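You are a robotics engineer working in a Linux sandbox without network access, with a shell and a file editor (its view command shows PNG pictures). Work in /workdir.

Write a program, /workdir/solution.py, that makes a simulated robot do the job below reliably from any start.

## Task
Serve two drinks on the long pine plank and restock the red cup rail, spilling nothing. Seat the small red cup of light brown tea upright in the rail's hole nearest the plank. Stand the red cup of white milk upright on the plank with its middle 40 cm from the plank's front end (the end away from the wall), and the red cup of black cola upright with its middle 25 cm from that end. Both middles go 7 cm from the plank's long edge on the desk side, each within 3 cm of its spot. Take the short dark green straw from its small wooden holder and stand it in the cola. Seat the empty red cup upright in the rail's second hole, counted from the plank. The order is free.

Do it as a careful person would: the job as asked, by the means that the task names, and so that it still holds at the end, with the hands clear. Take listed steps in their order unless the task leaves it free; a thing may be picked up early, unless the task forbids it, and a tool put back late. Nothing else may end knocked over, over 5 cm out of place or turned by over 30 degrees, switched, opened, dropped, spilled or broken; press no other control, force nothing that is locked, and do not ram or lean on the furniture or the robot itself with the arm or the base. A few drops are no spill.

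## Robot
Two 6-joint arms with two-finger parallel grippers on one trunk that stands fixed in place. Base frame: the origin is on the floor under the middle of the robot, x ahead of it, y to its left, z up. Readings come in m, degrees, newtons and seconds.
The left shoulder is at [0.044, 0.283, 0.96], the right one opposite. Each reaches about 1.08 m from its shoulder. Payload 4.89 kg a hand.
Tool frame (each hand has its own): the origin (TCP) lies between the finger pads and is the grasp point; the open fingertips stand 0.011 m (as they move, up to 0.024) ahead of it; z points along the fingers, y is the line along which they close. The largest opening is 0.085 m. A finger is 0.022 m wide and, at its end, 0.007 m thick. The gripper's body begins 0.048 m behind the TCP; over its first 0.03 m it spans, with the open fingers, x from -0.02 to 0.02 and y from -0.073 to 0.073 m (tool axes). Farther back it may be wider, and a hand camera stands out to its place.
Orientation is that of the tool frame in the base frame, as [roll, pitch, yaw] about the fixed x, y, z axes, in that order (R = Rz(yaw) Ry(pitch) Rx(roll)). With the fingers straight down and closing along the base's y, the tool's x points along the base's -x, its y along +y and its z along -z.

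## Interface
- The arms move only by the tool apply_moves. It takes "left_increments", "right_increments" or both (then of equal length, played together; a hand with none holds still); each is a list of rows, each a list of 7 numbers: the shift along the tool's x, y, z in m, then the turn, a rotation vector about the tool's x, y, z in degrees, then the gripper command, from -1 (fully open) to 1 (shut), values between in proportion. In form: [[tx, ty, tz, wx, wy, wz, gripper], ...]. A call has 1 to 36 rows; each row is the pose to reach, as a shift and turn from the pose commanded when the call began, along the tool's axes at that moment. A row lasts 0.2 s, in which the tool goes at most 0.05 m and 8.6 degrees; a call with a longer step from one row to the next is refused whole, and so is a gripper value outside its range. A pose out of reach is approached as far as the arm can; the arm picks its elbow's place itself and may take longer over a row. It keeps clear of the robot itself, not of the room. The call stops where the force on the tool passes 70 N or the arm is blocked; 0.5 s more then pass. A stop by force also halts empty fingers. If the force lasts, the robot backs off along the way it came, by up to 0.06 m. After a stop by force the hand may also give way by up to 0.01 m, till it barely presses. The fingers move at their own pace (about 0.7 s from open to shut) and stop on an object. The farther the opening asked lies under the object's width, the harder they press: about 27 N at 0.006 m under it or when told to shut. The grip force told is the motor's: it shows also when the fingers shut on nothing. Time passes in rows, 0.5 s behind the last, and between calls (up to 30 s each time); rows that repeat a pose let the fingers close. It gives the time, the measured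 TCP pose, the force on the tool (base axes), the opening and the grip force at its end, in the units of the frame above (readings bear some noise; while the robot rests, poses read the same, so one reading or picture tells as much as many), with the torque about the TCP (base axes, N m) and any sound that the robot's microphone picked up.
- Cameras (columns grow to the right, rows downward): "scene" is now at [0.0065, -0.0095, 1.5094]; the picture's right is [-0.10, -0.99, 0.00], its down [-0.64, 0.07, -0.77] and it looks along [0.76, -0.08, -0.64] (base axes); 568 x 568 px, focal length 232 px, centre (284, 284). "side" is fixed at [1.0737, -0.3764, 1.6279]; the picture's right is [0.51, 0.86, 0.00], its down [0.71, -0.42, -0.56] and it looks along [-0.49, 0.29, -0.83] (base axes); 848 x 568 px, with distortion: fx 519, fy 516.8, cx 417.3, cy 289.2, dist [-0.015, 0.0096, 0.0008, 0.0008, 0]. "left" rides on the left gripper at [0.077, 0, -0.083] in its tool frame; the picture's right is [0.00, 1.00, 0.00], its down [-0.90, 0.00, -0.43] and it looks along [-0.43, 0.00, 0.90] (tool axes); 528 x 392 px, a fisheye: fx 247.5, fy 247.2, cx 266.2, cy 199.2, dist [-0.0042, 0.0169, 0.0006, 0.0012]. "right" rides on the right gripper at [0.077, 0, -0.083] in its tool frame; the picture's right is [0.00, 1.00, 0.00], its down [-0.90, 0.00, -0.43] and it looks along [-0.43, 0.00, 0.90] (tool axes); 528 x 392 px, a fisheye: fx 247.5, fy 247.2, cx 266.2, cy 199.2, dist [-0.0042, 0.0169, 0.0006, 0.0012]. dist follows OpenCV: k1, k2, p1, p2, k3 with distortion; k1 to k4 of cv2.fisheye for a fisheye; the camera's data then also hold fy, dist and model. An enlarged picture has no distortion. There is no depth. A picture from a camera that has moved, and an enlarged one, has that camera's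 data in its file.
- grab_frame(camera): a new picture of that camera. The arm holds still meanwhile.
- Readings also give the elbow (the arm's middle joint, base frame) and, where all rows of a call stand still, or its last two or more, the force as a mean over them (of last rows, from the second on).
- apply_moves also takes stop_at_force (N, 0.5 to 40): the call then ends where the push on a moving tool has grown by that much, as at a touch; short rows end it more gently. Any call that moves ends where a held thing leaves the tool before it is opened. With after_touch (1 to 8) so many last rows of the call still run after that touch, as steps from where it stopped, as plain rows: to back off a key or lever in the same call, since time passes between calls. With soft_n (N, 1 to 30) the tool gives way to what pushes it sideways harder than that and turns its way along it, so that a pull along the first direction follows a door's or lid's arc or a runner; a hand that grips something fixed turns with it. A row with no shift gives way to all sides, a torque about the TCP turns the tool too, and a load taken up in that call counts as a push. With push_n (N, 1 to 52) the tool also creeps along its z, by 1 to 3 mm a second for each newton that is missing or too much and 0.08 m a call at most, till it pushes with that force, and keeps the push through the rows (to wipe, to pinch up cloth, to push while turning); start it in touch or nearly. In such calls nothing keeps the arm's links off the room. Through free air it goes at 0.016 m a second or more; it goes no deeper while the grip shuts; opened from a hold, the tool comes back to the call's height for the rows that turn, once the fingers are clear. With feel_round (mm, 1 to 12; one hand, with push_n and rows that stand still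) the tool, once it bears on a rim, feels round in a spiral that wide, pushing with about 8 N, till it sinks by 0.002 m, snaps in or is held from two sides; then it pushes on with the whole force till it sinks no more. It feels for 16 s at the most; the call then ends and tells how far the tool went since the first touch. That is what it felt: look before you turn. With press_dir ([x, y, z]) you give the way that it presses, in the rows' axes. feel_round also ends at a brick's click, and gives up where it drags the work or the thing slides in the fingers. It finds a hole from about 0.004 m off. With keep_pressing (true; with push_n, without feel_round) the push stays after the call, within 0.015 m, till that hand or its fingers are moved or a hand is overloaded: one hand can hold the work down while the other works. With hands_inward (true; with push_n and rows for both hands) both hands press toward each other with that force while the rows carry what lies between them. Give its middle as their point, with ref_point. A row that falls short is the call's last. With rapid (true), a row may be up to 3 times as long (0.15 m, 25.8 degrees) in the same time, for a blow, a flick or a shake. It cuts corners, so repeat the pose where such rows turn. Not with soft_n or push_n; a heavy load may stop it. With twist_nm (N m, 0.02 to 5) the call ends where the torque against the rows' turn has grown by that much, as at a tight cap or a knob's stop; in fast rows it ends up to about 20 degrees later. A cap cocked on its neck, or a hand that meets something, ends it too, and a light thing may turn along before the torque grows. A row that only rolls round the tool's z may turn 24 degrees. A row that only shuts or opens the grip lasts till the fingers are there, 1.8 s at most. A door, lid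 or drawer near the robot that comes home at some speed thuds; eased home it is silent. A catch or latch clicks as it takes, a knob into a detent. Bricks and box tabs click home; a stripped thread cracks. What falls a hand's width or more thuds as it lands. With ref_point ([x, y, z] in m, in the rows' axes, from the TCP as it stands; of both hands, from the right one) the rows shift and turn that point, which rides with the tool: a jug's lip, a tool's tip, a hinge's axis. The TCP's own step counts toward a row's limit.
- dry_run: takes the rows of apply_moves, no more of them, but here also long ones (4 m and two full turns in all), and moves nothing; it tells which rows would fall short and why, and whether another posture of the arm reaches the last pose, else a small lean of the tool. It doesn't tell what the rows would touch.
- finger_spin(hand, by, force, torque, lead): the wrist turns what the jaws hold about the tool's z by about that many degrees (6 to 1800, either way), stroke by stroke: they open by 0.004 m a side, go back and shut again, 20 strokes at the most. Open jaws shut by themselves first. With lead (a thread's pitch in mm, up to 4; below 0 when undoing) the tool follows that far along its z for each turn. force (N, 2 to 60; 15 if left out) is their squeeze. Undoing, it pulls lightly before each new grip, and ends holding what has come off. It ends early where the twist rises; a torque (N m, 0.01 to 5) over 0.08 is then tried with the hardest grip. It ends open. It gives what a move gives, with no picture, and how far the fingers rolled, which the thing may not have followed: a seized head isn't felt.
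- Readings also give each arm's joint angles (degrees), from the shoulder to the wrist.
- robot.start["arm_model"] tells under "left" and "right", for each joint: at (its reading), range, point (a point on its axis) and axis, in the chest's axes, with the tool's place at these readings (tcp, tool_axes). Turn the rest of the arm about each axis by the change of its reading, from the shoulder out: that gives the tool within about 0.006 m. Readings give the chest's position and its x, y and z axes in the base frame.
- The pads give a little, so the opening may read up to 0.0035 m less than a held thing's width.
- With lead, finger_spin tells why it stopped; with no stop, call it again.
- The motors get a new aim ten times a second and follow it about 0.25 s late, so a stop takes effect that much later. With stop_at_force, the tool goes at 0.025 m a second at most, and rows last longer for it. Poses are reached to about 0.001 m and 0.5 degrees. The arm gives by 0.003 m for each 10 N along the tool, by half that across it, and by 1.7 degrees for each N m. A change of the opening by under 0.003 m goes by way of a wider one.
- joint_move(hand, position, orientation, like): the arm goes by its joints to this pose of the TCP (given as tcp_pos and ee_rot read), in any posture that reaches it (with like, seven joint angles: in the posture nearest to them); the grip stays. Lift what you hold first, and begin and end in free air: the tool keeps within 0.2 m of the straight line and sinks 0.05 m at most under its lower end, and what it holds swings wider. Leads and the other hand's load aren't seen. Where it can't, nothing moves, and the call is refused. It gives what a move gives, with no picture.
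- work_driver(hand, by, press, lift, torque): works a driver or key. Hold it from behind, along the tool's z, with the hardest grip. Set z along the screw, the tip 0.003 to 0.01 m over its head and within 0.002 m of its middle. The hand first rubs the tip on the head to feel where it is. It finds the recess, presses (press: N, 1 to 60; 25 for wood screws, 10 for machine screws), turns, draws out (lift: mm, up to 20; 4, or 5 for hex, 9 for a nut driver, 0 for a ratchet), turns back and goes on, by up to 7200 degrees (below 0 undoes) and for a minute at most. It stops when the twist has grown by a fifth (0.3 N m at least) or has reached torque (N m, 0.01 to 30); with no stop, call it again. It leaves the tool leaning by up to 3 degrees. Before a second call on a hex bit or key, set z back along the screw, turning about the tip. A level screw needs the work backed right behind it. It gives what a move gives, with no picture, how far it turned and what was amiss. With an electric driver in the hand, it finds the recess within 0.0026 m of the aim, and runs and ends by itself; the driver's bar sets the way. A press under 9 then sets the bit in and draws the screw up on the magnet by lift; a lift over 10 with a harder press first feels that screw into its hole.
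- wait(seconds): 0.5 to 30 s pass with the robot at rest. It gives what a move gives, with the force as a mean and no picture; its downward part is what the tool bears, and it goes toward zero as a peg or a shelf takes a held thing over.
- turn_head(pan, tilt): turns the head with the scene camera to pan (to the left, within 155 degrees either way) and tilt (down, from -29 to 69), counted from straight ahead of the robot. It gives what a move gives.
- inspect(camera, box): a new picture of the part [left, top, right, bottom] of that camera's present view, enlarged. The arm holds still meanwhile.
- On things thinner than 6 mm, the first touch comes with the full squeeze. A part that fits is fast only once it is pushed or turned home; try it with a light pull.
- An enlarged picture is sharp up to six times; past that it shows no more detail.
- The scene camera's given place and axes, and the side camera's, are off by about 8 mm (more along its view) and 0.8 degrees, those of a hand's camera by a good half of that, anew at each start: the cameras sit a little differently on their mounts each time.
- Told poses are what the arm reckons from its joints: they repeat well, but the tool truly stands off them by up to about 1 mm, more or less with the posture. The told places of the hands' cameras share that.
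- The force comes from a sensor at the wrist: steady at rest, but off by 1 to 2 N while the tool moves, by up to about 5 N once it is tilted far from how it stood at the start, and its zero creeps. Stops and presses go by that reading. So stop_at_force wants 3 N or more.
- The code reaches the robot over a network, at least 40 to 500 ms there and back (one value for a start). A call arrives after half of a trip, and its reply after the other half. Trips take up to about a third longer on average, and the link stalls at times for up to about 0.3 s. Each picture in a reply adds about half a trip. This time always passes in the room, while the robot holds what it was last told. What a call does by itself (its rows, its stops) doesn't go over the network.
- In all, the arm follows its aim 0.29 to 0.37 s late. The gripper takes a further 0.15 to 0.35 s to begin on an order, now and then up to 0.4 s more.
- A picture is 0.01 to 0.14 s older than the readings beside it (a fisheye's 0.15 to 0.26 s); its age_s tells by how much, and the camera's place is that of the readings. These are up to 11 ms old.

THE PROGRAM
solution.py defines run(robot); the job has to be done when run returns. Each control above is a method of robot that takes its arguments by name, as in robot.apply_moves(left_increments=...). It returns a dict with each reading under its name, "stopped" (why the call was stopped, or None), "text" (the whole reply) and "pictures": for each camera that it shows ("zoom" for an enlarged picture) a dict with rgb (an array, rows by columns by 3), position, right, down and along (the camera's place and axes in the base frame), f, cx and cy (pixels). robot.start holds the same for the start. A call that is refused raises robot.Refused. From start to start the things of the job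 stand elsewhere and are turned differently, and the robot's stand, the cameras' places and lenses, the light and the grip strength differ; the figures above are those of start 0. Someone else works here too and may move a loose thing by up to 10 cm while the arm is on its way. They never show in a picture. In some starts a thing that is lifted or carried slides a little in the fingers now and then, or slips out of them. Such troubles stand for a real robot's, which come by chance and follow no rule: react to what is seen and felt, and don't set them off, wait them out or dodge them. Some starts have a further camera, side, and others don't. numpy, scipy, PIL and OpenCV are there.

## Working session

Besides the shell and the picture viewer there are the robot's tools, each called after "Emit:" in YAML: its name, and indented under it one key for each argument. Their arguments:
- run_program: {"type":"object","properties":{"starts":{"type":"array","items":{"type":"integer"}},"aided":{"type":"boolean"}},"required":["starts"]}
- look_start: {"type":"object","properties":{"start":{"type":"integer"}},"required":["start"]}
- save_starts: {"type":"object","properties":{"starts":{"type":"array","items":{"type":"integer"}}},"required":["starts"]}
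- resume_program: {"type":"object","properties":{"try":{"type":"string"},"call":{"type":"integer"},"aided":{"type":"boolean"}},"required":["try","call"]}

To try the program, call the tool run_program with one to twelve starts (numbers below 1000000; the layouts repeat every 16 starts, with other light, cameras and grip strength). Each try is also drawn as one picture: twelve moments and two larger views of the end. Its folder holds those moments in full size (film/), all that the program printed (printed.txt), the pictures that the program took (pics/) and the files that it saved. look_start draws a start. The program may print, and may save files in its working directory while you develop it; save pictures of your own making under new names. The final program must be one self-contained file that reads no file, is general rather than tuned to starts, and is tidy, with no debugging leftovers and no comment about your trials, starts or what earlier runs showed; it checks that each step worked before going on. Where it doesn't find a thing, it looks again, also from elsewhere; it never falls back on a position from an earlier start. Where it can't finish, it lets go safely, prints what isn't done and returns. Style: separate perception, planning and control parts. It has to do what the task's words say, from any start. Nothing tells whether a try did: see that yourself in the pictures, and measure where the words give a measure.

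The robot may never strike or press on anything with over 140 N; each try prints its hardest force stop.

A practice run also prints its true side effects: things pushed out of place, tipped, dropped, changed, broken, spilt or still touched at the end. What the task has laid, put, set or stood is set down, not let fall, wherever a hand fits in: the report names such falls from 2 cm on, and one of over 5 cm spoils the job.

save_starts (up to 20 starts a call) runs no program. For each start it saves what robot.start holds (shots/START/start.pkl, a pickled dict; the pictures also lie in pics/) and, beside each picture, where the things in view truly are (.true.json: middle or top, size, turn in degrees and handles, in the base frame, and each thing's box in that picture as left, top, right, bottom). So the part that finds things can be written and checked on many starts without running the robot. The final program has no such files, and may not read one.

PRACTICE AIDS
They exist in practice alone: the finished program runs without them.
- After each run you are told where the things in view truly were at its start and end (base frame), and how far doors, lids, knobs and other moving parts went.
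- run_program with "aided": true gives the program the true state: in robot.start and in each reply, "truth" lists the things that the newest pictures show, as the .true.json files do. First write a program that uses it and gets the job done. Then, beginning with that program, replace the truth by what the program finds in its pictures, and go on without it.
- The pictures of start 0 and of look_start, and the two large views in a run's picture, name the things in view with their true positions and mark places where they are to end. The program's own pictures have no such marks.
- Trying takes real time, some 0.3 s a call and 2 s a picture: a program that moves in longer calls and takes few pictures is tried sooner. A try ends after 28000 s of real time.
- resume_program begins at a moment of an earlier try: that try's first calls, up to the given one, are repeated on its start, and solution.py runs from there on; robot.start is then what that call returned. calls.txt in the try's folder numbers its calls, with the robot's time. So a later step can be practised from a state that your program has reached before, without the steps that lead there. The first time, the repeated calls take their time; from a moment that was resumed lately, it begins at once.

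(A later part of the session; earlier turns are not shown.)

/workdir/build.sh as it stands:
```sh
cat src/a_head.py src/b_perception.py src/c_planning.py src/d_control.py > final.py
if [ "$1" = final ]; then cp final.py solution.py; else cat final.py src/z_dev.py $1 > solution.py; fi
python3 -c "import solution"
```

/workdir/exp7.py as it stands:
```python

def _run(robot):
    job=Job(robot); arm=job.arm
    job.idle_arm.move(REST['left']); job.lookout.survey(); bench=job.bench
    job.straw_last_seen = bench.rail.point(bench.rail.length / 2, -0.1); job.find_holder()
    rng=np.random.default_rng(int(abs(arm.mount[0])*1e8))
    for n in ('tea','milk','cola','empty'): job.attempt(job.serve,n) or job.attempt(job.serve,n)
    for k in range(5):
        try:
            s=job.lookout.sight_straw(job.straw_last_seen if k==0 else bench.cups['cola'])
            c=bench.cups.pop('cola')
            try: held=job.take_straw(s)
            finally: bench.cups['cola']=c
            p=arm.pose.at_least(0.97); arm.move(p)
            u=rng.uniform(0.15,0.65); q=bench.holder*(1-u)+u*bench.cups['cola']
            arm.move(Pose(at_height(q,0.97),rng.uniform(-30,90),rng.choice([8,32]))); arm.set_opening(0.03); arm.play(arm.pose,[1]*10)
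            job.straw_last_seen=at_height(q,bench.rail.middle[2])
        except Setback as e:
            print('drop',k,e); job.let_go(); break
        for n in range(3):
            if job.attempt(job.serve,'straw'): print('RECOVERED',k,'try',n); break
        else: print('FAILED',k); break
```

Emit:
run_program:
  starts: [3,7,108]
  aided: true

```text
start 3: the program ran to its end; ended at 652 s after 392 calls; force stops 0; side effects: cup was dropped, not set down; picture: runs/035_start3/film.png
truly, at the start (base frame, m): blue-marked cup middle [0.543, -0.176, 0.832], turned 10.0 degrees; fourth cup rail hole top [0.467, -0.065, 0.775], turned -90.0 degrees; cup middle [0.469, 0.028, 0.799], turned 10.0 degrees; serving plank top [0.7, -0.18, 0.808], turned -90.0 degrees; cup middle [0.463, 0.116, 0.799], turned -40.0 degrees; short stirring straw middle [0.571, 0.225, 0.791], turned -50.0 degrees; cup middle [0.643, 0.068, 0.774], turned -80.0 degrees; third cup rail hole top [0.469, 0.028, 0.775], turned -90.0 degrees; straw holder middle [0.568, 0.229, 0.764], turned -50.0 degrees; tripod head knob middle [0.973, -0.332, 0.803], turned to 0.0 degrees (shut 0.0, open 270.0); tripod head plate middle [0.996, -0.395, 0.833], turned to 0.0 degrees (shut 0.0, open 180.0); usb connector middle [0.788, 0.253, 0.755], turned -74.0 degrees; tripod head middle [0.985, -0.374, 0.815], turned -94.0 degrees; barrel connector middle [0.792, 0.298, 0.755], turned -115.0 degrees
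truly, at the end (base frame, m): blue-marked cup middle [0.467, -0.066, 0.799], turned 11.0 degrees; fourth cup rail hole top [0.467, -0.065, 0.775], turned -90.0 degrees; cup middle [0.469, 0.028, 0.799], turned 10.0 degrees; serving plank top [0.7, -0.18, 0.808], turned -90.0 degrees; cup middle [0.463, 0.116, 0.799], turned -40.0 degrees; short stirring straw middle [0.571, 0.225, 0.791], turned -50.0 degrees; cup middle [0.688, 0.039, 0.774], turned -175.0 degrees; third cup rail hole top [0.469, 0.028, 0.775], turned -90.0 degrees; straw holder middle [0.568, 0.229, 0.764], turned -50.0 degrees; usb connector middle [0.788, 0.253, 0.755], turned -74.0 degrees; barrel connector middle [0.792, 0.298, 0.755], turned -115.0 degrees; glass bowl middle [1.015, 0.203, 0.793], turned -90.0 degrees; foam bowl middle [1.06, -0.006, 0.773], turned -90.0 degrees; measuring spoon middle [1.044, -0.119, 0.859], turned 86.0 degrees
truly, parts that move: tripod head knob turns from 0 (shut) to 270 (open) degrees: 0 at the start, 0 to 0 on the way, 0 at the end; tripod head plate turns from 0 (shut) to 180 (open) degrees: 0 at the start, 0 to 0 on the way, 0 at the end
DROPPED [([0.71, 0.026, 0.77], 79)]
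seen [0.71  0.026 0.769] -45 [([0.71, 0.026, 0.77], 79)]
pinched [146.  30.   0.] 0.0108 [([0.711, 0.031, 0.771], 81)]
hover [-90. -49.  11.] 0.0108 [([0.517, -0.183, 0.851], 8)]
AFTER 0 0 [([0.516, -0.183, 0.832], 0)]
drop 1 the empty cup is no longer under the hand
DROPPED [([0.674, 0.1, 0.77], 79)]
seen [0.675 0.101 0.769] 50 [([0.674, 0.1, 0.77], 79)]
pinched [-119.    5.    0.] 0.0092 [([0.666, 0.098, 0.77], 78)]
hover [-90. -65.  11.] 0.0092 [([0.517, -0.188, 0.845], 13)]
AFTER 2 0 [([0.515, -0.191, 0.832], 0)]
DROPPED [([0.668, -0.021, 0.77], 80)]
seen [ 0.667 -0.02   0.769] -56 [([0.668, -0.021, 0.77], 80)]
pinched [-45. -30.   0.] 0.0112 [([0.668, -0.019, 0.77], 79)]
hover [ 90.  49. -11.] 0.0112 [([0.52, -0.182, 0.853], 1)]
AFTER 3 0 [([0.519, -0.182, 0.832], 0)]
DROPPED [([0.536, 0.178, 0.77], 80)]
seen [0.536 0.178 0.769] -81 [([0.536, 0.178, 0.77], 80)]
pinched [110.  45.   0.] 0.0116 [([0.535, 0.176, 0.771], 83)]
hover [-90. -34.  11.] 0.0112 [([0.521, -0.182, 0.855], 7)]
AFTER 4 0 [([0.524, -0.182, 0.832], 0)]
DROPPED [([0.685, 0.039, 0.774], 180)]
seen [0.681 0.039 0.769] 174 [([0.685, 0.039, 0.774], 180)]
Setback: the fingers found no hold on the empty cup.

start 7: the program ran to its end; ended at 232 s after 205 calls; force stops 0; side effects: none; picture: runs/035_start7/film.png
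truly, at the start (base frame, m): blue-marked cup middle [0.653, -0.19, 0.832], turned -112.0 degrees; fourth cup rail hole top [0.567, -0.115, 0.775], turned -90.0 degrees; cup middle [0.569, -0.022, 0.799], turned 10.0 degrees; serving plank top [0.8, -0.23, 0.808], turned -90.0 degrees; cup middle [0.563, 0.066, 0.799], turned -40.0 degrees; short stirring straw middle [0.671, 0.175, 0.791], turned -50.0 degrees; cup middle [0.731, 0.019, 0.774], turned -23.0 degrees; third cup rail hole top [0.569, -0.022, 0.775], turned -90.0 degrees; straw holder middle [0.668, 0.179, 0.764], turned -50.0 degrees
truly, at the end (base frame, m): blue-marked cup middle [0.568, -0.116, 0.799], turned -113.0 degrees; fourth cup rail hole top [0.567, -0.115, 0.775], turned -90.0 degrees; cup middle [0.569, -0.022, 0.799], turned 10.0 degrees; serving plank top [0.8, -0.23, 0.808], turned -90.0 degrees; cup middle [0.563, 0.066, 0.799], turned -40.0 degrees; short stirring straw middle [0.671, 0.175, 0.791], turned -50.0 degrees; cup middle [0.998, -0.01, 0.77], turned 153.0 degrees; third cup rail hole top [0.569, -0.022, 0.775], turned -90.0 degrees; measuring spoon middle [1.144, -0.168, 0.859], turned 86.0 degrees; spoon rest middle [1.142, -0.221, 0.834], turned -106.0 degrees; tripod head knob middle [1.073, -0.382, 0.803], turned to 0.0 degrees (shut 0.0, open 270.0); tripod head middle [1.085, -0.424, 0.815], turned -94.0 degrees; tripod head plate middle [1.096, -0.445, 0.833], turned to 0.0 degrees (shut 0.0, open 180.0); foam bowl middle [1.16, -0.055, 0.773], turned -90.0 degrees
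truly, parts that move: tripod head knob turns from 0 (shut) to 270 (open) degrees: 0 at the start, 0 to 0 on the way, 0 at the end; tripod head plate turns from 0 (shut) to 180 (open) degrees: 0 at the start, 0 to 0 on the way, 0 at the end
DROPPED [([0.998, -0.01, 0.77], 79)]
seen [ 0.998 -0.007  0.769] 52 [([0.998, -0.01, 0.77], 79)]
Setback: no clear pose is in reach.
drop 1 the empty cup is not standing anywhere in view

start 108: the program ran to its end; ended at 544 s after 392 calls; force stops 0; side effects: none; picture: runs/035_start108/film.png
truly, at the start (base frame, m): blue-marked cup middle [0.587, -0.209, 0.832], turned -142.0 degrees; fourth cup rail hole top [0.517, -0.065, 0.775], turned -90.0 degrees; cup middle [0.519, 0.028, 0.799], turned 10.0 degrees; serving plank top [0.75, -0.18, 0.808], turned -90.0 degrees; cup middle [0.513, 0.116, 0.799], turned -40.0 degrees; short stirring straw middle [0.621, 0.225, 0.791], turned -50.0 degrees; cup middle [0.68, 0.082, 0.774], turned 46.0 degrees; third cup rail hole top [0.519, 0.028, 0.775], turned -90.0 degrees; straw holder middle [0.618, 0.229, 0.764], turned -50.0 degrees
truly, at the end (base frame, m): blue-marked cup middle [0.517, -0.066, 0.799], turned -142.0 degrees; fourth cup rail hole top [0.517, -0.065, 0.775], turned -90.0 degrees; cup middle [0.519, 0.028, 0.799], turned 10.0 degrees; serving plank top [0.75, -0.18, 0.808], turned -90.0 degrees; cup middle [0.513, 0.116, 0.799], turned -40.0 degrees; short stirring straw middle [0.621, 0.225, 0.791], turned -50.0 degrees; cup middle [0.738, 0.13, 0.77], turned 120.0 degrees; third cup rail hole top [0.519, 0.028, 0.775], turned -90.0 degrees; measuring spoon middle [1.094, -0.119, 0.859], turned 86.0 degrees; spoon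 rest middle [1.092, -0.171, 0.834], turned -107.0 degrees; tripod head knob middle [1.023, -0.332, 0.803], turned to 0.0 degrees (shut 0.0, open 270.0); tripod head middle [1.035, -0.374, 0.815], turned -94.0 degrees; tripod head plate middle [1.046, -0.395, 0.833], turned to 0.0 degrees (shut 0.0, open 180.0); dowel middle [1.123, -0.282, 0.79], turned -112.0 degrees; foam bowl middle [1.11, -0.006, 0.773], turned -90.0 degrees
truly, parts that move: tripod head knob turns from 0 (shut) to 270 (open) degrees: 0 at the start, 0 to 0 on the way, 0 at the end; tripod head plate turns from 0 (shut) to 180 (open) degrees: 0 at the start, 0 to 0 on the way, 0 at the end
DROPPED [([0.641, 0.158, 0.77], 79)]
seen [0.641 0.161 0.768] 73 [([0.641, 0.158, 0.77], 79)]
pinched [-118.    5.   -0.] 0.0084 [([0.643, 0.15, 0.77], 79)]
hover [-90. -65. -11.] 0.0072 [([0.579, -0.184, 0.841], 24)]
AFTER 0 0 [([0.587, -0.186, 0.832], 0)]
drop 1 the empty cup is no longer under the hand
DROPPED [([0.628, 0.012, 0.77], 79)]
seen [0.629 0.014 0.768] -150 [([0.628, 0.012, 0.77], 79)]
pinched [41.  6. -0.] 0.0087 [([0.638, 0.015, 0.77], 79)]
hover [-90. -65.  11.] 0.008 [([0.565, -0.185, 0.842], 20)]
AFTER 2 0 [([0.552, -0.185, 0.832], 0)]
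DROPPED [([0.633, 0.123, 0.77], 79)]
seen [0.633 0.125 0.768] 56 [([0.633, 0.123, 0.77], 79)]
pinched [-135.    5.    0.] 0.0084 [([0.629, 0.119, 0.77], 79)]
hover [-90. -65. -11.] 0.0072 [([0.575, -0.18, 0.84], 16)]
AFTER 3 0 [([0.581, -0.181, 0.832], 0)]
DROPPED [([0.738, 0.13, 0.77], 79)]
seen [0.741 0.132 0.768] 30 [([0.738, 0.13, 0.77], 79)]
Setback: no clear pose is in reach.
drop 5 the empty cup is not standing anywhere in view
```

```bash
cd /workdir && sed -i 's/for k in range(5):/for k in range(2):/' exp7.py && sh build.sh exp7.py
```

```text
(no output)
```

Emit:
run_program:
  starts: [5,10,2]
  aided: true

```text
start 5: the program ran to its end; ended at 583 s after 305 calls; force stops 0; side effects: straw was dropped, not set down; picture: runs/036_start5/film.png
truly, at the start (base frame, m): blue-marked cup middle [0.603, -0.192, 0.832], turned 4.0 degrees; fourth cup rail hole top [0.517, -0.115, 0.775], turned -90.0 degrees; cup middle [0.519, -0.022, 0.799], turned 10.0 degrees; serving plank top [0.75, -0.23, 0.808], turned -90.0 degrees; cup middle [0.513, 0.066, 0.799], turned -40.0 degrees; short stirring straw middle [0.621, 0.175, 0.791], turned -50.0 degrees; cup middle [0.73, 0.02, 0.774], turned -90.0 degrees; third cup rail hole top [0.519, -0.022, 0.775], turned -90.0 degrees; straw holder middle [0.618, 0.179, 0.764], turned -50.0 degrees; usb connector middle [0.838, 0.203, 0.755], turned -74.0 degrees; barrel connector middle [0.842, 0.248, 0.755], turned -115.0 degrees
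truly, at the end (base frame, m): blue-marked cup middle [0.517, -0.116, 0.799], turned 5.0 degrees; fourth cup rail hole top [0.517, -0.115, 0.775], turned -90.0 degrees; cup middle [0.851, -0.229, 0.832], turned 11.0 degrees; serving plank top [0.75, -0.23, 0.808], turned -90.0 degrees; cup middle [0.696, -0.228, 0.832], turned -37.0 degrees; short stirring straw middle [0.699, -0.221, 0.843], turned 134.0 degrees; cup middle [0.52, -0.022, 0.799], turned -88.0 degrees; third cup rail hole top [0.519, -0.022, 0.775], turned -90.0 degrees; tripod head knob middle [1.023, -0.382, 0.803], turned to 0.0 degrees (shut 0.0, open 270.0); measuring spoon middle [1.094, -0.169, 0.859], turned 86.0 degrees; spoon rest middle [1.092, -0.221, 0.834], turned -107.0 degrees; tripod head middle [1.035, -0.424, 0.815], turned -94.0 degrees; tripod head plate middle [1.046, -0.445, 0.833], turned to 0.0 degrees (shut 0.0, open 180.0)
truly, parts that move: tripod head knob turns from 0 (shut) to 270 (open) degrees: 0 at the start, 0 to 0 on the way, 0 at the end; tripod head plate turns from 0 (shut) to 180 (open) degrees: 0 at the start, 0 to 0 on the way, 0 at the end
RECOVERED 0 try 0
RECOVERED 1 try 0

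start 10: the program ran to its end; ended at 528 s after 329 calls; force stops 0; side effects: none; picture: runs/036_start10/film.png
truly, at the start (base frame, m): blue-marked cup middle [0.603, -0.131, 0.832], turned 95.0 degrees; fourth cup rail hole top [0.517, -0.065, 0.775], turned -90.0 degrees; cup middle [0.519, 0.028, 0.799], turned 10.0 degrees; serving plank top [0.75, -0.18, 0.808], turned -90.0 degrees; cup middle [0.513, 0.116, 0.799], turned -40.0 degrees; short stirring straw middle [0.621, 0.225, 0.791], turned -50.0 degrees; cup middle [0.752, 0.062, 0.774], turned 93.0 degrees; third cup rail hole top [0.519, 0.028, 0.775], turned -90.0 degrees; straw holder middle [0.618, 0.229, 0.764], turned -50.0 degrees
truly, at the end (base frame, m): blue-marked cup middle [0.517, -0.067, 0.799], turned 94.0 degrees; fourth cup rail hole top [0.517, -0.065, 0.775], turned -90.0 degrees; cup middle [0.851, -0.18, 0.832], turned 13.0 degrees; serving plank top [0.75, -0.18, 0.808], turned -90.0 degrees; cup middle [0.702, -0.18, 0.832], turned -39.0 degrees; short stirring straw middle [0.682, -0.047, 0.753], turned 109.0 degrees; cup middle [0.519, 0.028, 0.799], turned 96.0 degrees; third cup rail hole top [0.519, 0.028, 0.775], turned -90.0 degrees; straw holder middle [0.618, 0.229, 0.764], turned -50.0 degrees; usb connector middle [0.838, 0.253, 0.755], turned -74.0 degrees; barrel connector middle [0.842, 0.298, 0.755], turned -115.0 degrees
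truly, parts that move: tripod head knob turns from 0 (shut) to 270 (open) degrees: 0 at the start, 0 to 0 on the way, 0 at the end; tripod head plate turns from 0 (shut) to 180 (open) degrees: 0 at the start, 0 to 0 on the way, 0 at the end
Setback: the empty cup is no longer under the hand.
#258 406s serve>serve_straw>put_straw>move (688.5 -116.9 963.2) w0.0 f21.1 F[-0.4, 2.2, 1.4] J[5, 24, 0, 114, 183, 62, -26] STOP stopped in row 17 (ri
Setback: the straw does not stand in the cola.
Setback: the hand did not get where it was sent.
Setback: the hand did not get where it was sent.
FAILED 0

start 2: the program ran to its end; ended at 536 s after 372 calls; force stops 0; side effects: straw was dropped, not set down; picture: runs/036_start2/film.png
truly, at the start (base frame, m): blue-marked cup middle [0.637, -0.16, 0.832], turned -73.0 degrees; fourth cup rail hole top [0.567, -0.065, 0.775], turned -90.0 degrees; cup middle [0.569, 0.028, 0.799], turned 10.0 degrees; serving plank top [0.8, -0.18, 0.808], turned -90.0 degrees; cup middle [0.563, 0.116, 0.799], turned -40.0 degrees; short stirring straw middle [0.671, 0.225, 0.791], turned -50.0 degrees; cup middle [0.748, 0.07, 0.774], turned 147.0 degrees; third cup rail hole top [0.569, 0.028, 0.775], turned -90.0 degrees; straw holder middle [0.668, 0.229, 0.764], turned -50.0 degrees
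truly, at the end (base frame, m): blue-marked cup middle [0.568, -0.066, 0.799], turned -73.0 degrees; fourth cup rail hole top [0.567, -0.065, 0.775], turned -90.0 degrees; cup middle [0.901, -0.182, 0.832], turned 9.0 degrees; serving plank top [0.8, -0.18, 0.808], turned -90.0 degrees; cup middle [0.746, -0.182, 0.832], turned -39.0 degrees; short stirring straw middle [0.749, -0.175, 0.843], turned 146.0 degrees; cup middle [0.767, 0.142, 0.77], turned 157.0 degrees; third cup rail hole top [0.569, 0.028, 0.775], turned -90.0 degrees; tripod head knob middle [1.073, -0.332, 0.803], turned to 0.0 degrees (shut 0.0, open 270.0); measuring spoon middle [1.144, -0.119, 0.859], turned 86.0 degrees; spoon rest middle [1.142, -0.171, 0.834], turned -107.0 degrees; tripod head middle [1.085, -0.374, 0.815], turned -94.0 degrees; tripod head plate middle [1.096, -0.395, 0.833], turned to 0.0 degrees (shut 0.0, open 180.0)
truly, parts that move: tripod head plate turns from 0 (shut) to 180 (open) degrees: 0 at the start, 0 to 0 on the way, 0 at the end; hole punch lever turns from 0 (shut) to 20 (open) degrees: -0 at the start, -0 to -0 on the way, -0 at the end; tripod head knob turns from 0 (shut) to 270 (open) degrees: 0 at the start, 0 to 0 on the way, 0 at the end
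#169 247s serve>serve_cup>put_cup>move (592.8 37.4 873.1) w0.0 f21.0 F[-0.3, -0.9, 0.4] J[31, 33, 0, 91, 134, 95, -58] STOP stopped in row 9 (right ha
Setback: the empty cup has left the hand.
Setback: the empty cup is not standing anywhere in view.
RECOVERED 0 try 0
RECOVERED 1 try 0
```

```bash
cd /workdir && sed -n '/^#24[5-9]/,$p' runs/036_start10/trace.txt | cut -c1-210 | grep -v "pic\|find_bar" | head -80; echo; tail -22 runs/036_start5/trace.txt | cut -c1-200
```

```text
#245 380s serve_straw>sight_straw>measure_straw>move (607.0 103.3 926.9) w75.5 f0.1 F[-0.4, 1.4, 0.1] J[32, 32, 0, 87, 140, 86, -10]  
#246 382s serve_straw>sight_straw>measure_straw>move (607.1 103.3 905.1) w75.5 f0.0 F[-0.2, 1.2, 0.8] J[32, 34, 0, 89, 142, 86, -10]  
    locate_straw 3 (592.9 135.1 752.5) (656.6 106.1 750.9) tilt 88.7
#249 384s serve>serve_straw>take_straw>set_opening (607.1 103.3 905.2) w24.1 f0.1 F[0.0, 1.3, 0.8] J[32, 34, 0, 89, 142, 86, -10]  
#250 386s serve>serve_straw>take_straw>move (606.8 103.4 926.3) w24.1 f0.0 F[-0.3, 1.2, -0.4] J[32, 32, 0, 87, 140, 86, -10]  
#251 390s serve>serve_straw>take_straw>move (652.8 107.7 927.1) w24.1 f0.1 F[0.1, 0.2, -0.2] J[31, 45, 0, 57, 102, 89, 56]  
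#252 393s serve>serve_straw>take_straw>move (652.8 107.7 801.6) w24.1 f0.1 F[-0.2, -0.1, 0.0] J[31, 51, 0, 65, 116, 89, 56]  
#253 397s serve>serve_straw>take_straw>feel (652.6 107.4 773.9) w24.1 f0.1 F[-0.1, 0.5, 1.2] J[31, 53, 0, 65, 118, 89, 56] STOP stopped in row 16 (right hand): the force on the tool changed by as mu 
#254 399s serve>serve_straw>take_straw>set_opening (652.5 107.3 774.2) w6.1 f25.9 F[-0.3, 0.0, 1.0] J[31, 53, 0, 65, 118, 89, 56]  
#255 402s serve>serve_straw>put_straw>move (652.4 108.2 962.0) w6.1 f27.0 F[-0.4, 0.3, -0.5] J[31, 44, 0, 54, 97, 89, 56]  
    true (32.0 0.5 21.7) tilt 90
    find_held_foot (1.0 -0.2 -0.0)
#258 406s serve>serve_straw>put_straw>move (688.5 -116.9 963.2) w0.0 f21.1 F[-0.4, 2.2, 1.4] J[5, 24, 0, 114, 183, 62, -26] STOP stopped in row 17 (right hand): the held thing left the tool; the comm EXTRA [('h
#259 408s serve>serve_straw>put_straw>move (699.2 -181.7 962.0) w0.0 f21.3 F[-0.9, 3.9, 1.8] J[-9, 30, 0, 115, 182, 32, -47]  
#261 411s serve>serve_straw>put_straw>move (698.3 -182.0 904.0) w0.0 f21.4 F[-0.9, 3.4, 1.7] J[-9, 37, 0, 116, 190, 32, -47]  
#262 412s serve>serve_straw>put_straw>move (699.2 -180.8 904.9) w0.0 f21.5 F[-0.8, 3.7, 1.3] J[-9, 37, 0, 115, 189, 31, -49]  
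#263 415s serve>serve_straw>put_straw>feel (699.4 -180.9 882.0) w0.0 f21.2 F[-0.6, 3.2, 2.3] J[-9, 40, 0, 115, 192, 31, -49]  
#264 417s serve>serve_straw>put_straw>set_opening (699.4 -180.9 882.0) w24.1 f0.1 F[-0.6, 3.2, 2.0] J[-9, 40, 0, 115, 192, 31, -49]  
#266 419s serve>check>straw_is_in_cola>move (699.6 -181.1 926.9) w24.1 f0.1 F[-0.8, 3.0, 1.5] J[-9, 34, 0, 115, 186, 31, -49]  
#267 423s serve>check>straw_is_in_cola>move (718.6 -172.1 969.2) w24.1 f0.0 F[-0.2, 0.3, -0.5] J[9, 27, 0, 84, 118, 88, -11]  
#268 425s serve>check>straw_is_in_cola>set_opening (718.6 -172.1 969.2) w75.1 f0.0 F[-0.2, 0.5, -0.7] J[9, 27, 0, 84, 119, 88, -11]  
    straw_shows_in False
#271 430s serve>check>straw_is_in_cola>move (700.2 -159.5 969.5) w75.1 f0.1 F[-0.1, 0.3, 0.0] J[8, 27, 0, 81, 110, 82, -82]  
    straw_shows_in False
#274 434s serve>check>straw_is_in_cola>move (774.6 -150.9 939.4) w75.1 f0.1 F[0.4, -0.6, -0.2] J[11, 62, 0, 21, 58, 93, -7]  
    straw_shows_in False
Setback: the straw does not stand in the cola.
#277 438s serve_straw>sight_cup>identify>move (699.9 -120.9 975.6) w75.1 f0.1 F[0.5, -0.4, -1.3] J[18, 33, 0, 69, 99, 101, -71]  
    contents_of cola(700.3 -179.4 854.5)
#280 442s serve>serve_straw>sight_straw>move (629.9 -206.9 1015.3) w75.1 f0.0 F[-0.1, 0.9, -0.5] J[5, 8, 0, 107, 135, 85, -14]  
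#283 446s serve_straw>sight_straw>measure_straw>move (662.8 -72.9 926.5) w75.1 f0.0 F[0.2, 0.7, 1.0] J[12, 26, 0, 94, 130, 72, -61]  
#284 448s serve_straw>sight_straw>measure_straw>move (663.3 -72.8 904.9) w75.1 f0.1 F[0.6, 1.3, 0.8] J[12, 28, 0, 95, 133, 72, -61]  
#287 450s serve_straw>sight_straw>measure_straw>move (663.1 -72.8 926.8) w75.1 f0.0 F[0.0, 1.2, 0.1] J[12, 26, 0, 94, 130, 72, -61]  
#288 455s serve_straw>sight_straw>measure_straw>move (659.3 -66.5 926.9) w75.1 f0.1 F[-0.2, 0.0, -0.8] J[23, 27, 0, 94, 138, 102, 36]  
#289 457s serve_straw>sight_straw>measure_straw>move (659.3 -66.7 905.3) w75.1 f0.1 F[-0.3, -0.2, -0.2] J[23, 29, 0, 95, 140, 102, 36]  
#292 459s serve_straw>sight_straw>measure_straw>move (659.8 -66.6 926.8) w75.1 f0.1 F[0.0, -0.3, -1.1] J[23, 27, 0, 94, 138, 102, 36]  
#293 462s serve_straw>sight_straw>measure_straw>move (660.3 -70.4 926.8) w75.1 f0.1 F[-0.2, 1.4, -0.4] J[17, 25, 0, 99, 144, 85, -12]  
#294 464s serve_straw>sight_straw>measure_straw>move (660.1 -70.3 904.8) w75.1 f0.0 F[0.4, 0.7, 0.7] J[17, 27, 0, 100, 147, 85, -12]  
    locate_straw 3 (712.4 -36.2 753.5) (646.1 -58.5 753.5) tilt 90.0
#297 466s serve>serve_straw>take_straw>set_opening (660.2 -70.3 904.9) w24.1 f0.0 F[0.2, 0.7, 1.0] J[17, 26, 0, 100, 147, 85, -12]  
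#298 468s serve>serve_straw>take_straw>move (660.2 -70.5 927.2) w24.1 f0.0 F[-0.2, 0.6, -0.5] J[17, 25, 0, 99, 144, 85, -12]  
  TEXT ['right hand out of reach, approached as far as the arm can: row 34 (row 34: joint 6 at its end (1 is at the shoulder); short by 0.003 m and 3.0 degrees)']
#299 476s serve>serve_straw>take_straw>move (649.4 -53.5 926.8) w24.1 f0.0 F[0.2, -0.3, 0.0] J[21, 31, 0, 81, 113, 90, -175]  
  TEXT ['right hand out of reach, approached as far as the arm can: row 2 (row 2: joint 6 at its end (1 is at the shoulder); short by 0.004 m and 2.0 degrees)']
#300 477s serve>serve_straw>take_straw>move (649.3 -52.6 926.3) w24.1 f0.0 F[0.2, -0.6, -0.3] J[21, 31, 0, 81, 112, 90, -175]  
  TEXT ['right hand out of reach, approached as far as the arm can: row 2 (row 2: joint 6 at its end (1 is at the shoulder); short by 0.005 m and 2.0 degrees)']
#301 478s serve>serve_straw>take_straw>move (649.4 -52.4 927.7) w24.1 f0.0 F[0.2, 0.0, -0.3] J[21, 31, 0, 81, 112, 90, -175]  
Setback: the hand did not get where it was sent.
#303 484s serve_straw>sight_cup>identify>move (699.7 -121.3 975.1) w24.1 f0.1 F[-0.4, -0.3, -0.5] J[18, 33, 0, 70, 100, 101, -71]  
#304 486s serve_straw>sight_cup>identify>set_opening (699.7 -121.3 975.1) w75.1 f0.1 F[0.0, -0.4, -0.4] J[18, 33, 0, 70, 100, 101, -71]  
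    contents_of cola(700.3 -179.3 854.5)
#307 490s serve>serve_straw>sight_straw>move (629.8 -207.6 1014.6) w75.1 f0.0 F[-0.2, 0.8, -0.4] J[5, 8, 0, 108, 136, 85, -14]  
#310 494s serve_straw>sight_straw>measure_straw>move (662.9 -74.2 926.4) w75.1 f0.1 F[-0.3, 1.0, 0.5] J[12, 26, 0, 94, 131, 72, -61]  
#311 496s serve_straw>sight_straw>measure_straw>move (663.4 -73.7 904.4) w75.1 f0.2 F[-0.3, 1.0, 0.9] J[12, 28, 0, 95, 134, 72, -61]  
#314 498s serve_straw>sight_straw>measure_straw>move (663.6 -73.8 926.5) w75.1 f0.1 F[0.4, 1.4, 0.0] J[12, 26, 0, 94, 131, 72, -61]  
#315 503s serve_straw>sight_straw>measure_straw>move (659.8 -67.3 926.3) w75.1 f0.1 F[-0.2, -0.1, -0.3] J[23, 27, 0, 94, 138, 102, 36]  
#316 505s serve_straw>sight_straw>measure_straw>move (660.1 -67.1 904.4) w75.1 f0.0 F[0.2, 0.2, -0.1] J[23, 29, 0, 95, 141, 102, 36]  
#319 507s serve_straw>sight_straw>measure_straw>move (659.6 -67.1 926.1) w75.1 f0.0 F[-0.1, 0.0, -1.1] J[23, 27, 0, 94, 138, 102, 36]  
#320 510s serve_straw>sight_straw>measure_straw>move (660.6 -71.3 926.0) w75.1 f0.1 F[-0.6, 1.4, 0.2] J[17, 25, 0, 99, 144, 85, -12]  
#321 512s serve_straw>sight_straw>measure_straw>move (660.4 -71.3 904.9) w75.1 f0.1 F[0.0, 1.0, 0.6] J[17, 26, 0, 101, 147, 85, -12]  
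    locate_straw 3 (712.4 -36.1 753.5) (646.1 -58.5 753.4) tilt 90.0
#324 514s serve>serve_straw>take_straw>set_opening (660.4 -71.3 905.0) w24.5 f0.1 F[-0.4, 1.3, 0.4] J[17, 26, 0, 101, 147, 85, -12]  
#325 516s serve>serve_straw>take_straw>move (660.4 -71.3 926.4) w24.5 f0.1 F[-0.2, 1.1, -0.7] J[17, 25, 0, 99, 144, 85, -12]  
  TEXT ['right hand out of reach, approached as far as the arm can: row 34 (row 34: joint 6 at its end (1 is at the shoulder); short by 0.003 m and 3.0 degrees)']
#326 524s serve>serve_straw>take_straw>move (650.1 -54.2 926.7) w24.5 f0.0 F[0.2, -0.3, -0.4] J[20, 31, 0, 81, 113, 90, -175]  
  TEXT ['right hand out of reach, approached as far as the arm can: row 2 (row 2: joint 6 at its end (1 is at the shoulder); short by 0.004 m and 2.0 degrees)']
#327 525s serve>serve_straw>take_straw>move (648.8 -53.1 926.4) w24.5 f0.0 F[-0.1, -0.4, 0.0] J[21, 31, 0, 82, 113, 90, -175]  
  TEXT ['right hand out of reach, approached as far as the arm can: row 2 (row 2: joint 6 at its end (1 is at the shoulder); short by 0.005 m and 3.0 degrees)']
#328 526s serve>serve_straw>take_straw>move (648.8 -53.1 926.4) w24.5 f0.1 F[-0.2, 0.0, 0.0] J[21, 31, 0, 82, 113, 90, -175]  
Setback: the hand did not get where it was sent.
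#329 528s _run>let_go>move (648.9 -53.2 926.4) w24.5 f0.0 F[-0.1, 0.2, -0.1] J[21, 31, 0, 82, 113, 90, -175]  
FAILED 0

#287 541s serve>serve_straw>take_straw>set_opening (648.1 103.2 905.4) w24.0 f0.1 F[1.2, 0.7, 0.4] J[30, 37, 0, 82, 140, 86, -10]  
#288 544s serve>serve_straw>take_straw>move (647.8 103.2 926.7) w24.0 f0.1 F[1.0, 0.7, 0.4] J[30, 36, 0, 81, 137, 86, -10]  
#289 546s serve>serve_straw>take_straw>move (692.1 135.4 926.6) w24.0 f0.2 F[-0.1, 0.2, -0.1] J[32, 53, 0, 43, 97, 89, -2]  
#290 549s serve>serve_straw>take_straw>move (693.1 135.6 804.9) w24.0 f0.2 F[0.0, 0.4, 0.6] J[32, 58, 0, 51, 110, 89, -2]  
#291 554s serve>serve_straw>take_straw>feel (693.2 135.5 774.7) w24.0 f0.0 F[0.3, 0.4, 1.1] J[32, 60, 0, 52, 113, 90, -2] STOP stopped in row 16 (right hand): the force on the tool changed by as mu 
#292 556s serve>serve_straw>take_straw>set_opening (693.2 135.5 775.0) w6.0 f26.1 F[0.3, 0.1, 0.9] J[32, 60, 0, 52, 113, 90, -2]  
#293 559s serve>serve_straw>put_straw>move (693.1 135.5 960.7) w6.0 f26.1 F[0.1, 0.5, -0.1] J[32, 52, 0, 39, 92, 90, -2]  
  pic60 serve>serve_straw>put_straw>held_straw
    true (29.4 -0.2 21.5) tilt 90
    find_held_foot (3.4 2.9 0.0)
#296 565s serve>serve_straw>put_straw>move (695.9 -227.0 960.9) w6.0 f25.9 F[2.4, 2.7, 2.1] J[-14, 28, 0, 118, 181, 31, -50]  
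  pic61 _run>serve>serve_straw>put_straw
#298 568s serve>serve_straw>put_straw>move (696.3 -226.9 899.8) w6.0 f25.9 F[2.6, 2.3, 2.5] J[-14, 36, 0, 118, 190, 31, -50]  
#299 571s serve>serve_straw>put_straw>feel (696.0 -227.2 880.3) w6.0 f27.1 F[2.7, 2.7, 3.5] J[-14, 39, 0, 118, 192, 31, -50] STOP stopped in row 12 (right hand): the force on the tool changed by as mu
#300 573s serve>serve_straw>put_straw>set_opening (696.0 -227.2 880.3) w24.0 f0.1 F[2.8, 2.6, 2.6] J[-14, 39, 0, 118, 192, 31, -50]  
#302 576s serve>check>straw_is_in_cola>move (696.0 -227.0 926.2) w24.0 f0.1 F[2.3, 2.5, 2.2] J[-14, 32, 0, 118, 186, 31, -50]  
#303 580s serve>check>straw_is_in_cola>move (714.2 -221.1 968.8) w24.0 f0.0 F[-0.1, 0.1, 0.1] J[5, 24, 0, 88, 120, 88, -11]  
#304 583s serve>check>straw_is_in_cola>set_opening (714.2 -221.1 968.9) w75.6 f0.0 F[0.1, 0.3, 0.0] J[5, 24, 0, 88, 120, 88, -11]  
  pic62 _run>serve>check>straw_is_in_cola
    find_bar (717.6 -199.8 852.7 689.4 -227.9 852.7)
    straw_shows_in True
RECOVERED 1 try 0
```

```bash
cd /workdir && sed -n '/^#16[0-9]/,/^#17[3-9]/p' runs/036_start2/trace.txt | cut -c1-210; cat runs/036_start5/printed.txt; ls runs/036_start5
```

```text
#160 230s serve>serve_cup>take_cup>set_opening (773.0 88.2 928.9) w24.0 f0.1 F[0.5, 0.3, -0.1] J[26, 61, 0, 27, 88, 89, -8]  
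#161 233s serve>serve_cup>take_cup>move (728.2 70.3 926.4) w24.0 f0.1 F[1.1, 0.0, 0.2] J[28, 46, 0, 60, 115, 95, -62]  
#162 236s serve>serve_cup>take_cup>move (728.2 70.2 840.2) w24.0 f0.0 F[0.8, -0.1, 0.7] J[28, 50, 0, 64, 125, 95, -61]  
  pic35 _run>serve>serve_cup>take_cup
#164 237s serve>serve_cup>take_cup>move (728.5 70.1 838.0) w24.0 f0.1 F[1.2, -0.1, 0.7] J[28, 50, 0, 64, 125, 95, -61]  
#165 240s serve_cup>take_cup>close_on_cup>feel (728.1 70.0 797.8) w24.0 f0.0 F[0.6, -0.2, 0.9] J[28, 53, 0, 66, 129, 95, -61]  
#166 242s serve_cup>take_cup>close_on_cup>set_opening (728.2 69.9 798.1) w8.3 f25.8 F[1.3, -0.2, 1.5] J[28, 53, 0, 66, 129, 95, -61]  
#167 244s serve>serve_cup>put_cup>move (728.6 70.0 872.9) w8.3 f26.3 F[0.6, -0.4, 0.2] J[28, 48, 0, 63, 121, 95, -62]  
#169 247s serve>serve_cup>put_cup>move (592.8 37.4 873.1) w0.0 f21.0 F[-0.3, -0.9, 0.4] J[31, 33, 0, 91, 134, 95, -58] STOP stopped in row 9 (right hand): the held thing left the tool; the comma 
#170 249s serve>serve_cup>put_cup>move (549.1 27.7 873.5) w0.0 f20.9 F[1.0, -0.1, 0.1] J[33, 28, 0, 98, 136, 95, -57]  
#171 250s serve>serve_cup>put_cup>move (549.2 27.8 863.3) w0.0 f20.9 F[0.8, -0.4, 0.4] J[33, 29, 0, 99, 138, 95, -57]  
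  pic36 serve>serve_cup>put_cup>held_rim
    true (93.9 -10.4 44.8) tilt 0
    find_slide NONE
Setback: the empty cup has left the hand.
#173 253s _run>let_go>move (549.1 27.7 926.4) w0.0 f21.4 F[0.6, -0.2, -0.2] J[33, 24, 0, 95, 129, 95, -57]  
RECOVERED 0 try 0
RECOVERED 1 try 0
calls.txt
film
film.png
log.pkl
pics
printed.txt
solution.py
trace.txt
```

```bash
cd /workdir && grep -n "first_in_reach\|\.travel(" src/d_control.py && sed -n '/def right_cup/,/def held_rim/p' src/d_control.py
```

```text
71:    def first_in_reach(self, poses, height=0.0):
139:            self.arm.move(self.arm.first_in_reach(poses))
143:            self.arm.travel(self.arm.first_in_reach(clear, height), height)
373:        ready = arm.first_in_reach(righting_grips(bench, cup, approach), bench.travel_height)
375:        arm.travel(ready, bench.travel_height)
379:        arm.travel(Pose(at_height(arm.pose.position, height), lean=20), bench.travel_height)
380:        release = arm.first_in_reach(righting_releases(bench, held), height)
381:        arm.travel(release.shifted(LANDING * UP), height)
393:        grip = arm.first_in_reach(grips, bench.travel_height)
395:        arm.travel(grip.shifted(HOVER * UP), bench.travel_height)
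425:        release = arm.first_in_reach(cup_poses(bench, name, place, [arm.pose.lean]), height)
426:        arm.travel(release.shifted(HOVER * UP), height)
454:                arm.travel(grip.shifted(HOVER * UP), arm.pose.position[2])
462:        grip = arm.first_in_reach(straw_grips(self.bench), self.bench.travel_height + HOVER)
464:        arm.travel(grip.shifted(LANDING * UP), self.bench.travel_height)
488:        release = arm.first_in_reach(straw_releases(bench, held), height)
    def right_cup(self):
        """Pick up the empty cup where it lies on its side, and stand it on the plank."""
        arm, bench = self.arm, self.bench
        cup = self.lookout.sight_toppled_cup()
        approach = 0.02 * toward(heading_of(-cup.way))
        ready = arm.first_in_reach(righting_grips(bench, cup, approach), bench.travel_height)
        arm.set_opening(BY_THE_WALL.opening)
        arm.travel(ready, bench.travel_height)
        self.close_on_cup("empty", approach)
        held = ToppledCup(arm.pose.to_tool(cup.mouth), arm.pose.rotation.inv().apply(cup.way))
        height = bench.travel_height + HOVER
        arm.travel(Pose(at_height(arm.pose.position, height), lean=20), bench.travel_height)
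        release = arm.first_in_reach(righting_releases(bench, held), height)
        arm.travel(release.shifted(LANDING * UP), height)
        if not arm.is_holding():
            raise Setback("the toppled cup has left the hand")
        arm.feel(-(LANDING + 0.008) * UP, 0.0012)
        arm.set_opening(BY_THE_WALL.opening)
        bench.cups["empty"] = release.to_base(held.mouth)

    def take_cup(self, name):
        """Measure a cup from above and from close by, and take hold of it."""
        arm, bench, hold = self.arm, self.bench, HOLDS[name]
        from_above = self.lookout.sight_cup(name)
        grips = cup_poses(bench, name, from_above.centre, (0, 10, 20, 30))
        grip = arm.first_in_reach(grips, bench.travel_height)
        arm.set_opening(hold.opening)
        arm.travel(grip.shifted(HOVER * UP), bench.travel_height)
        from_near = find_rims(arm.look(), from_above.centre, 0.005, 0.01)
        if not from_near:
            raise Setback(f"the {name} cup is no longer under the hand")
        cup = bench.cups[name] = locate([from_above, from_near[0]])
        arm.move(grip.shifted(cup - from_above.centre + HOVER * UP))
        self.close_on_cup(name, -HOVER * UP)

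    def close_on_cup(self, name, approach):
        arm, hold = self.arm, HOLDS[name]
        if arm.feel(approach, 0.004):
            raise Setback(f"the fingers met something on their way to the {name} cup")
        arm.set_opening(hold.closing)
        if not arm.is_holding():
            arm.set_opening(hold.opening)
            raise Setback(f"the fingers found no hold on the {name} cup")

    def held_rim(self, name):
```

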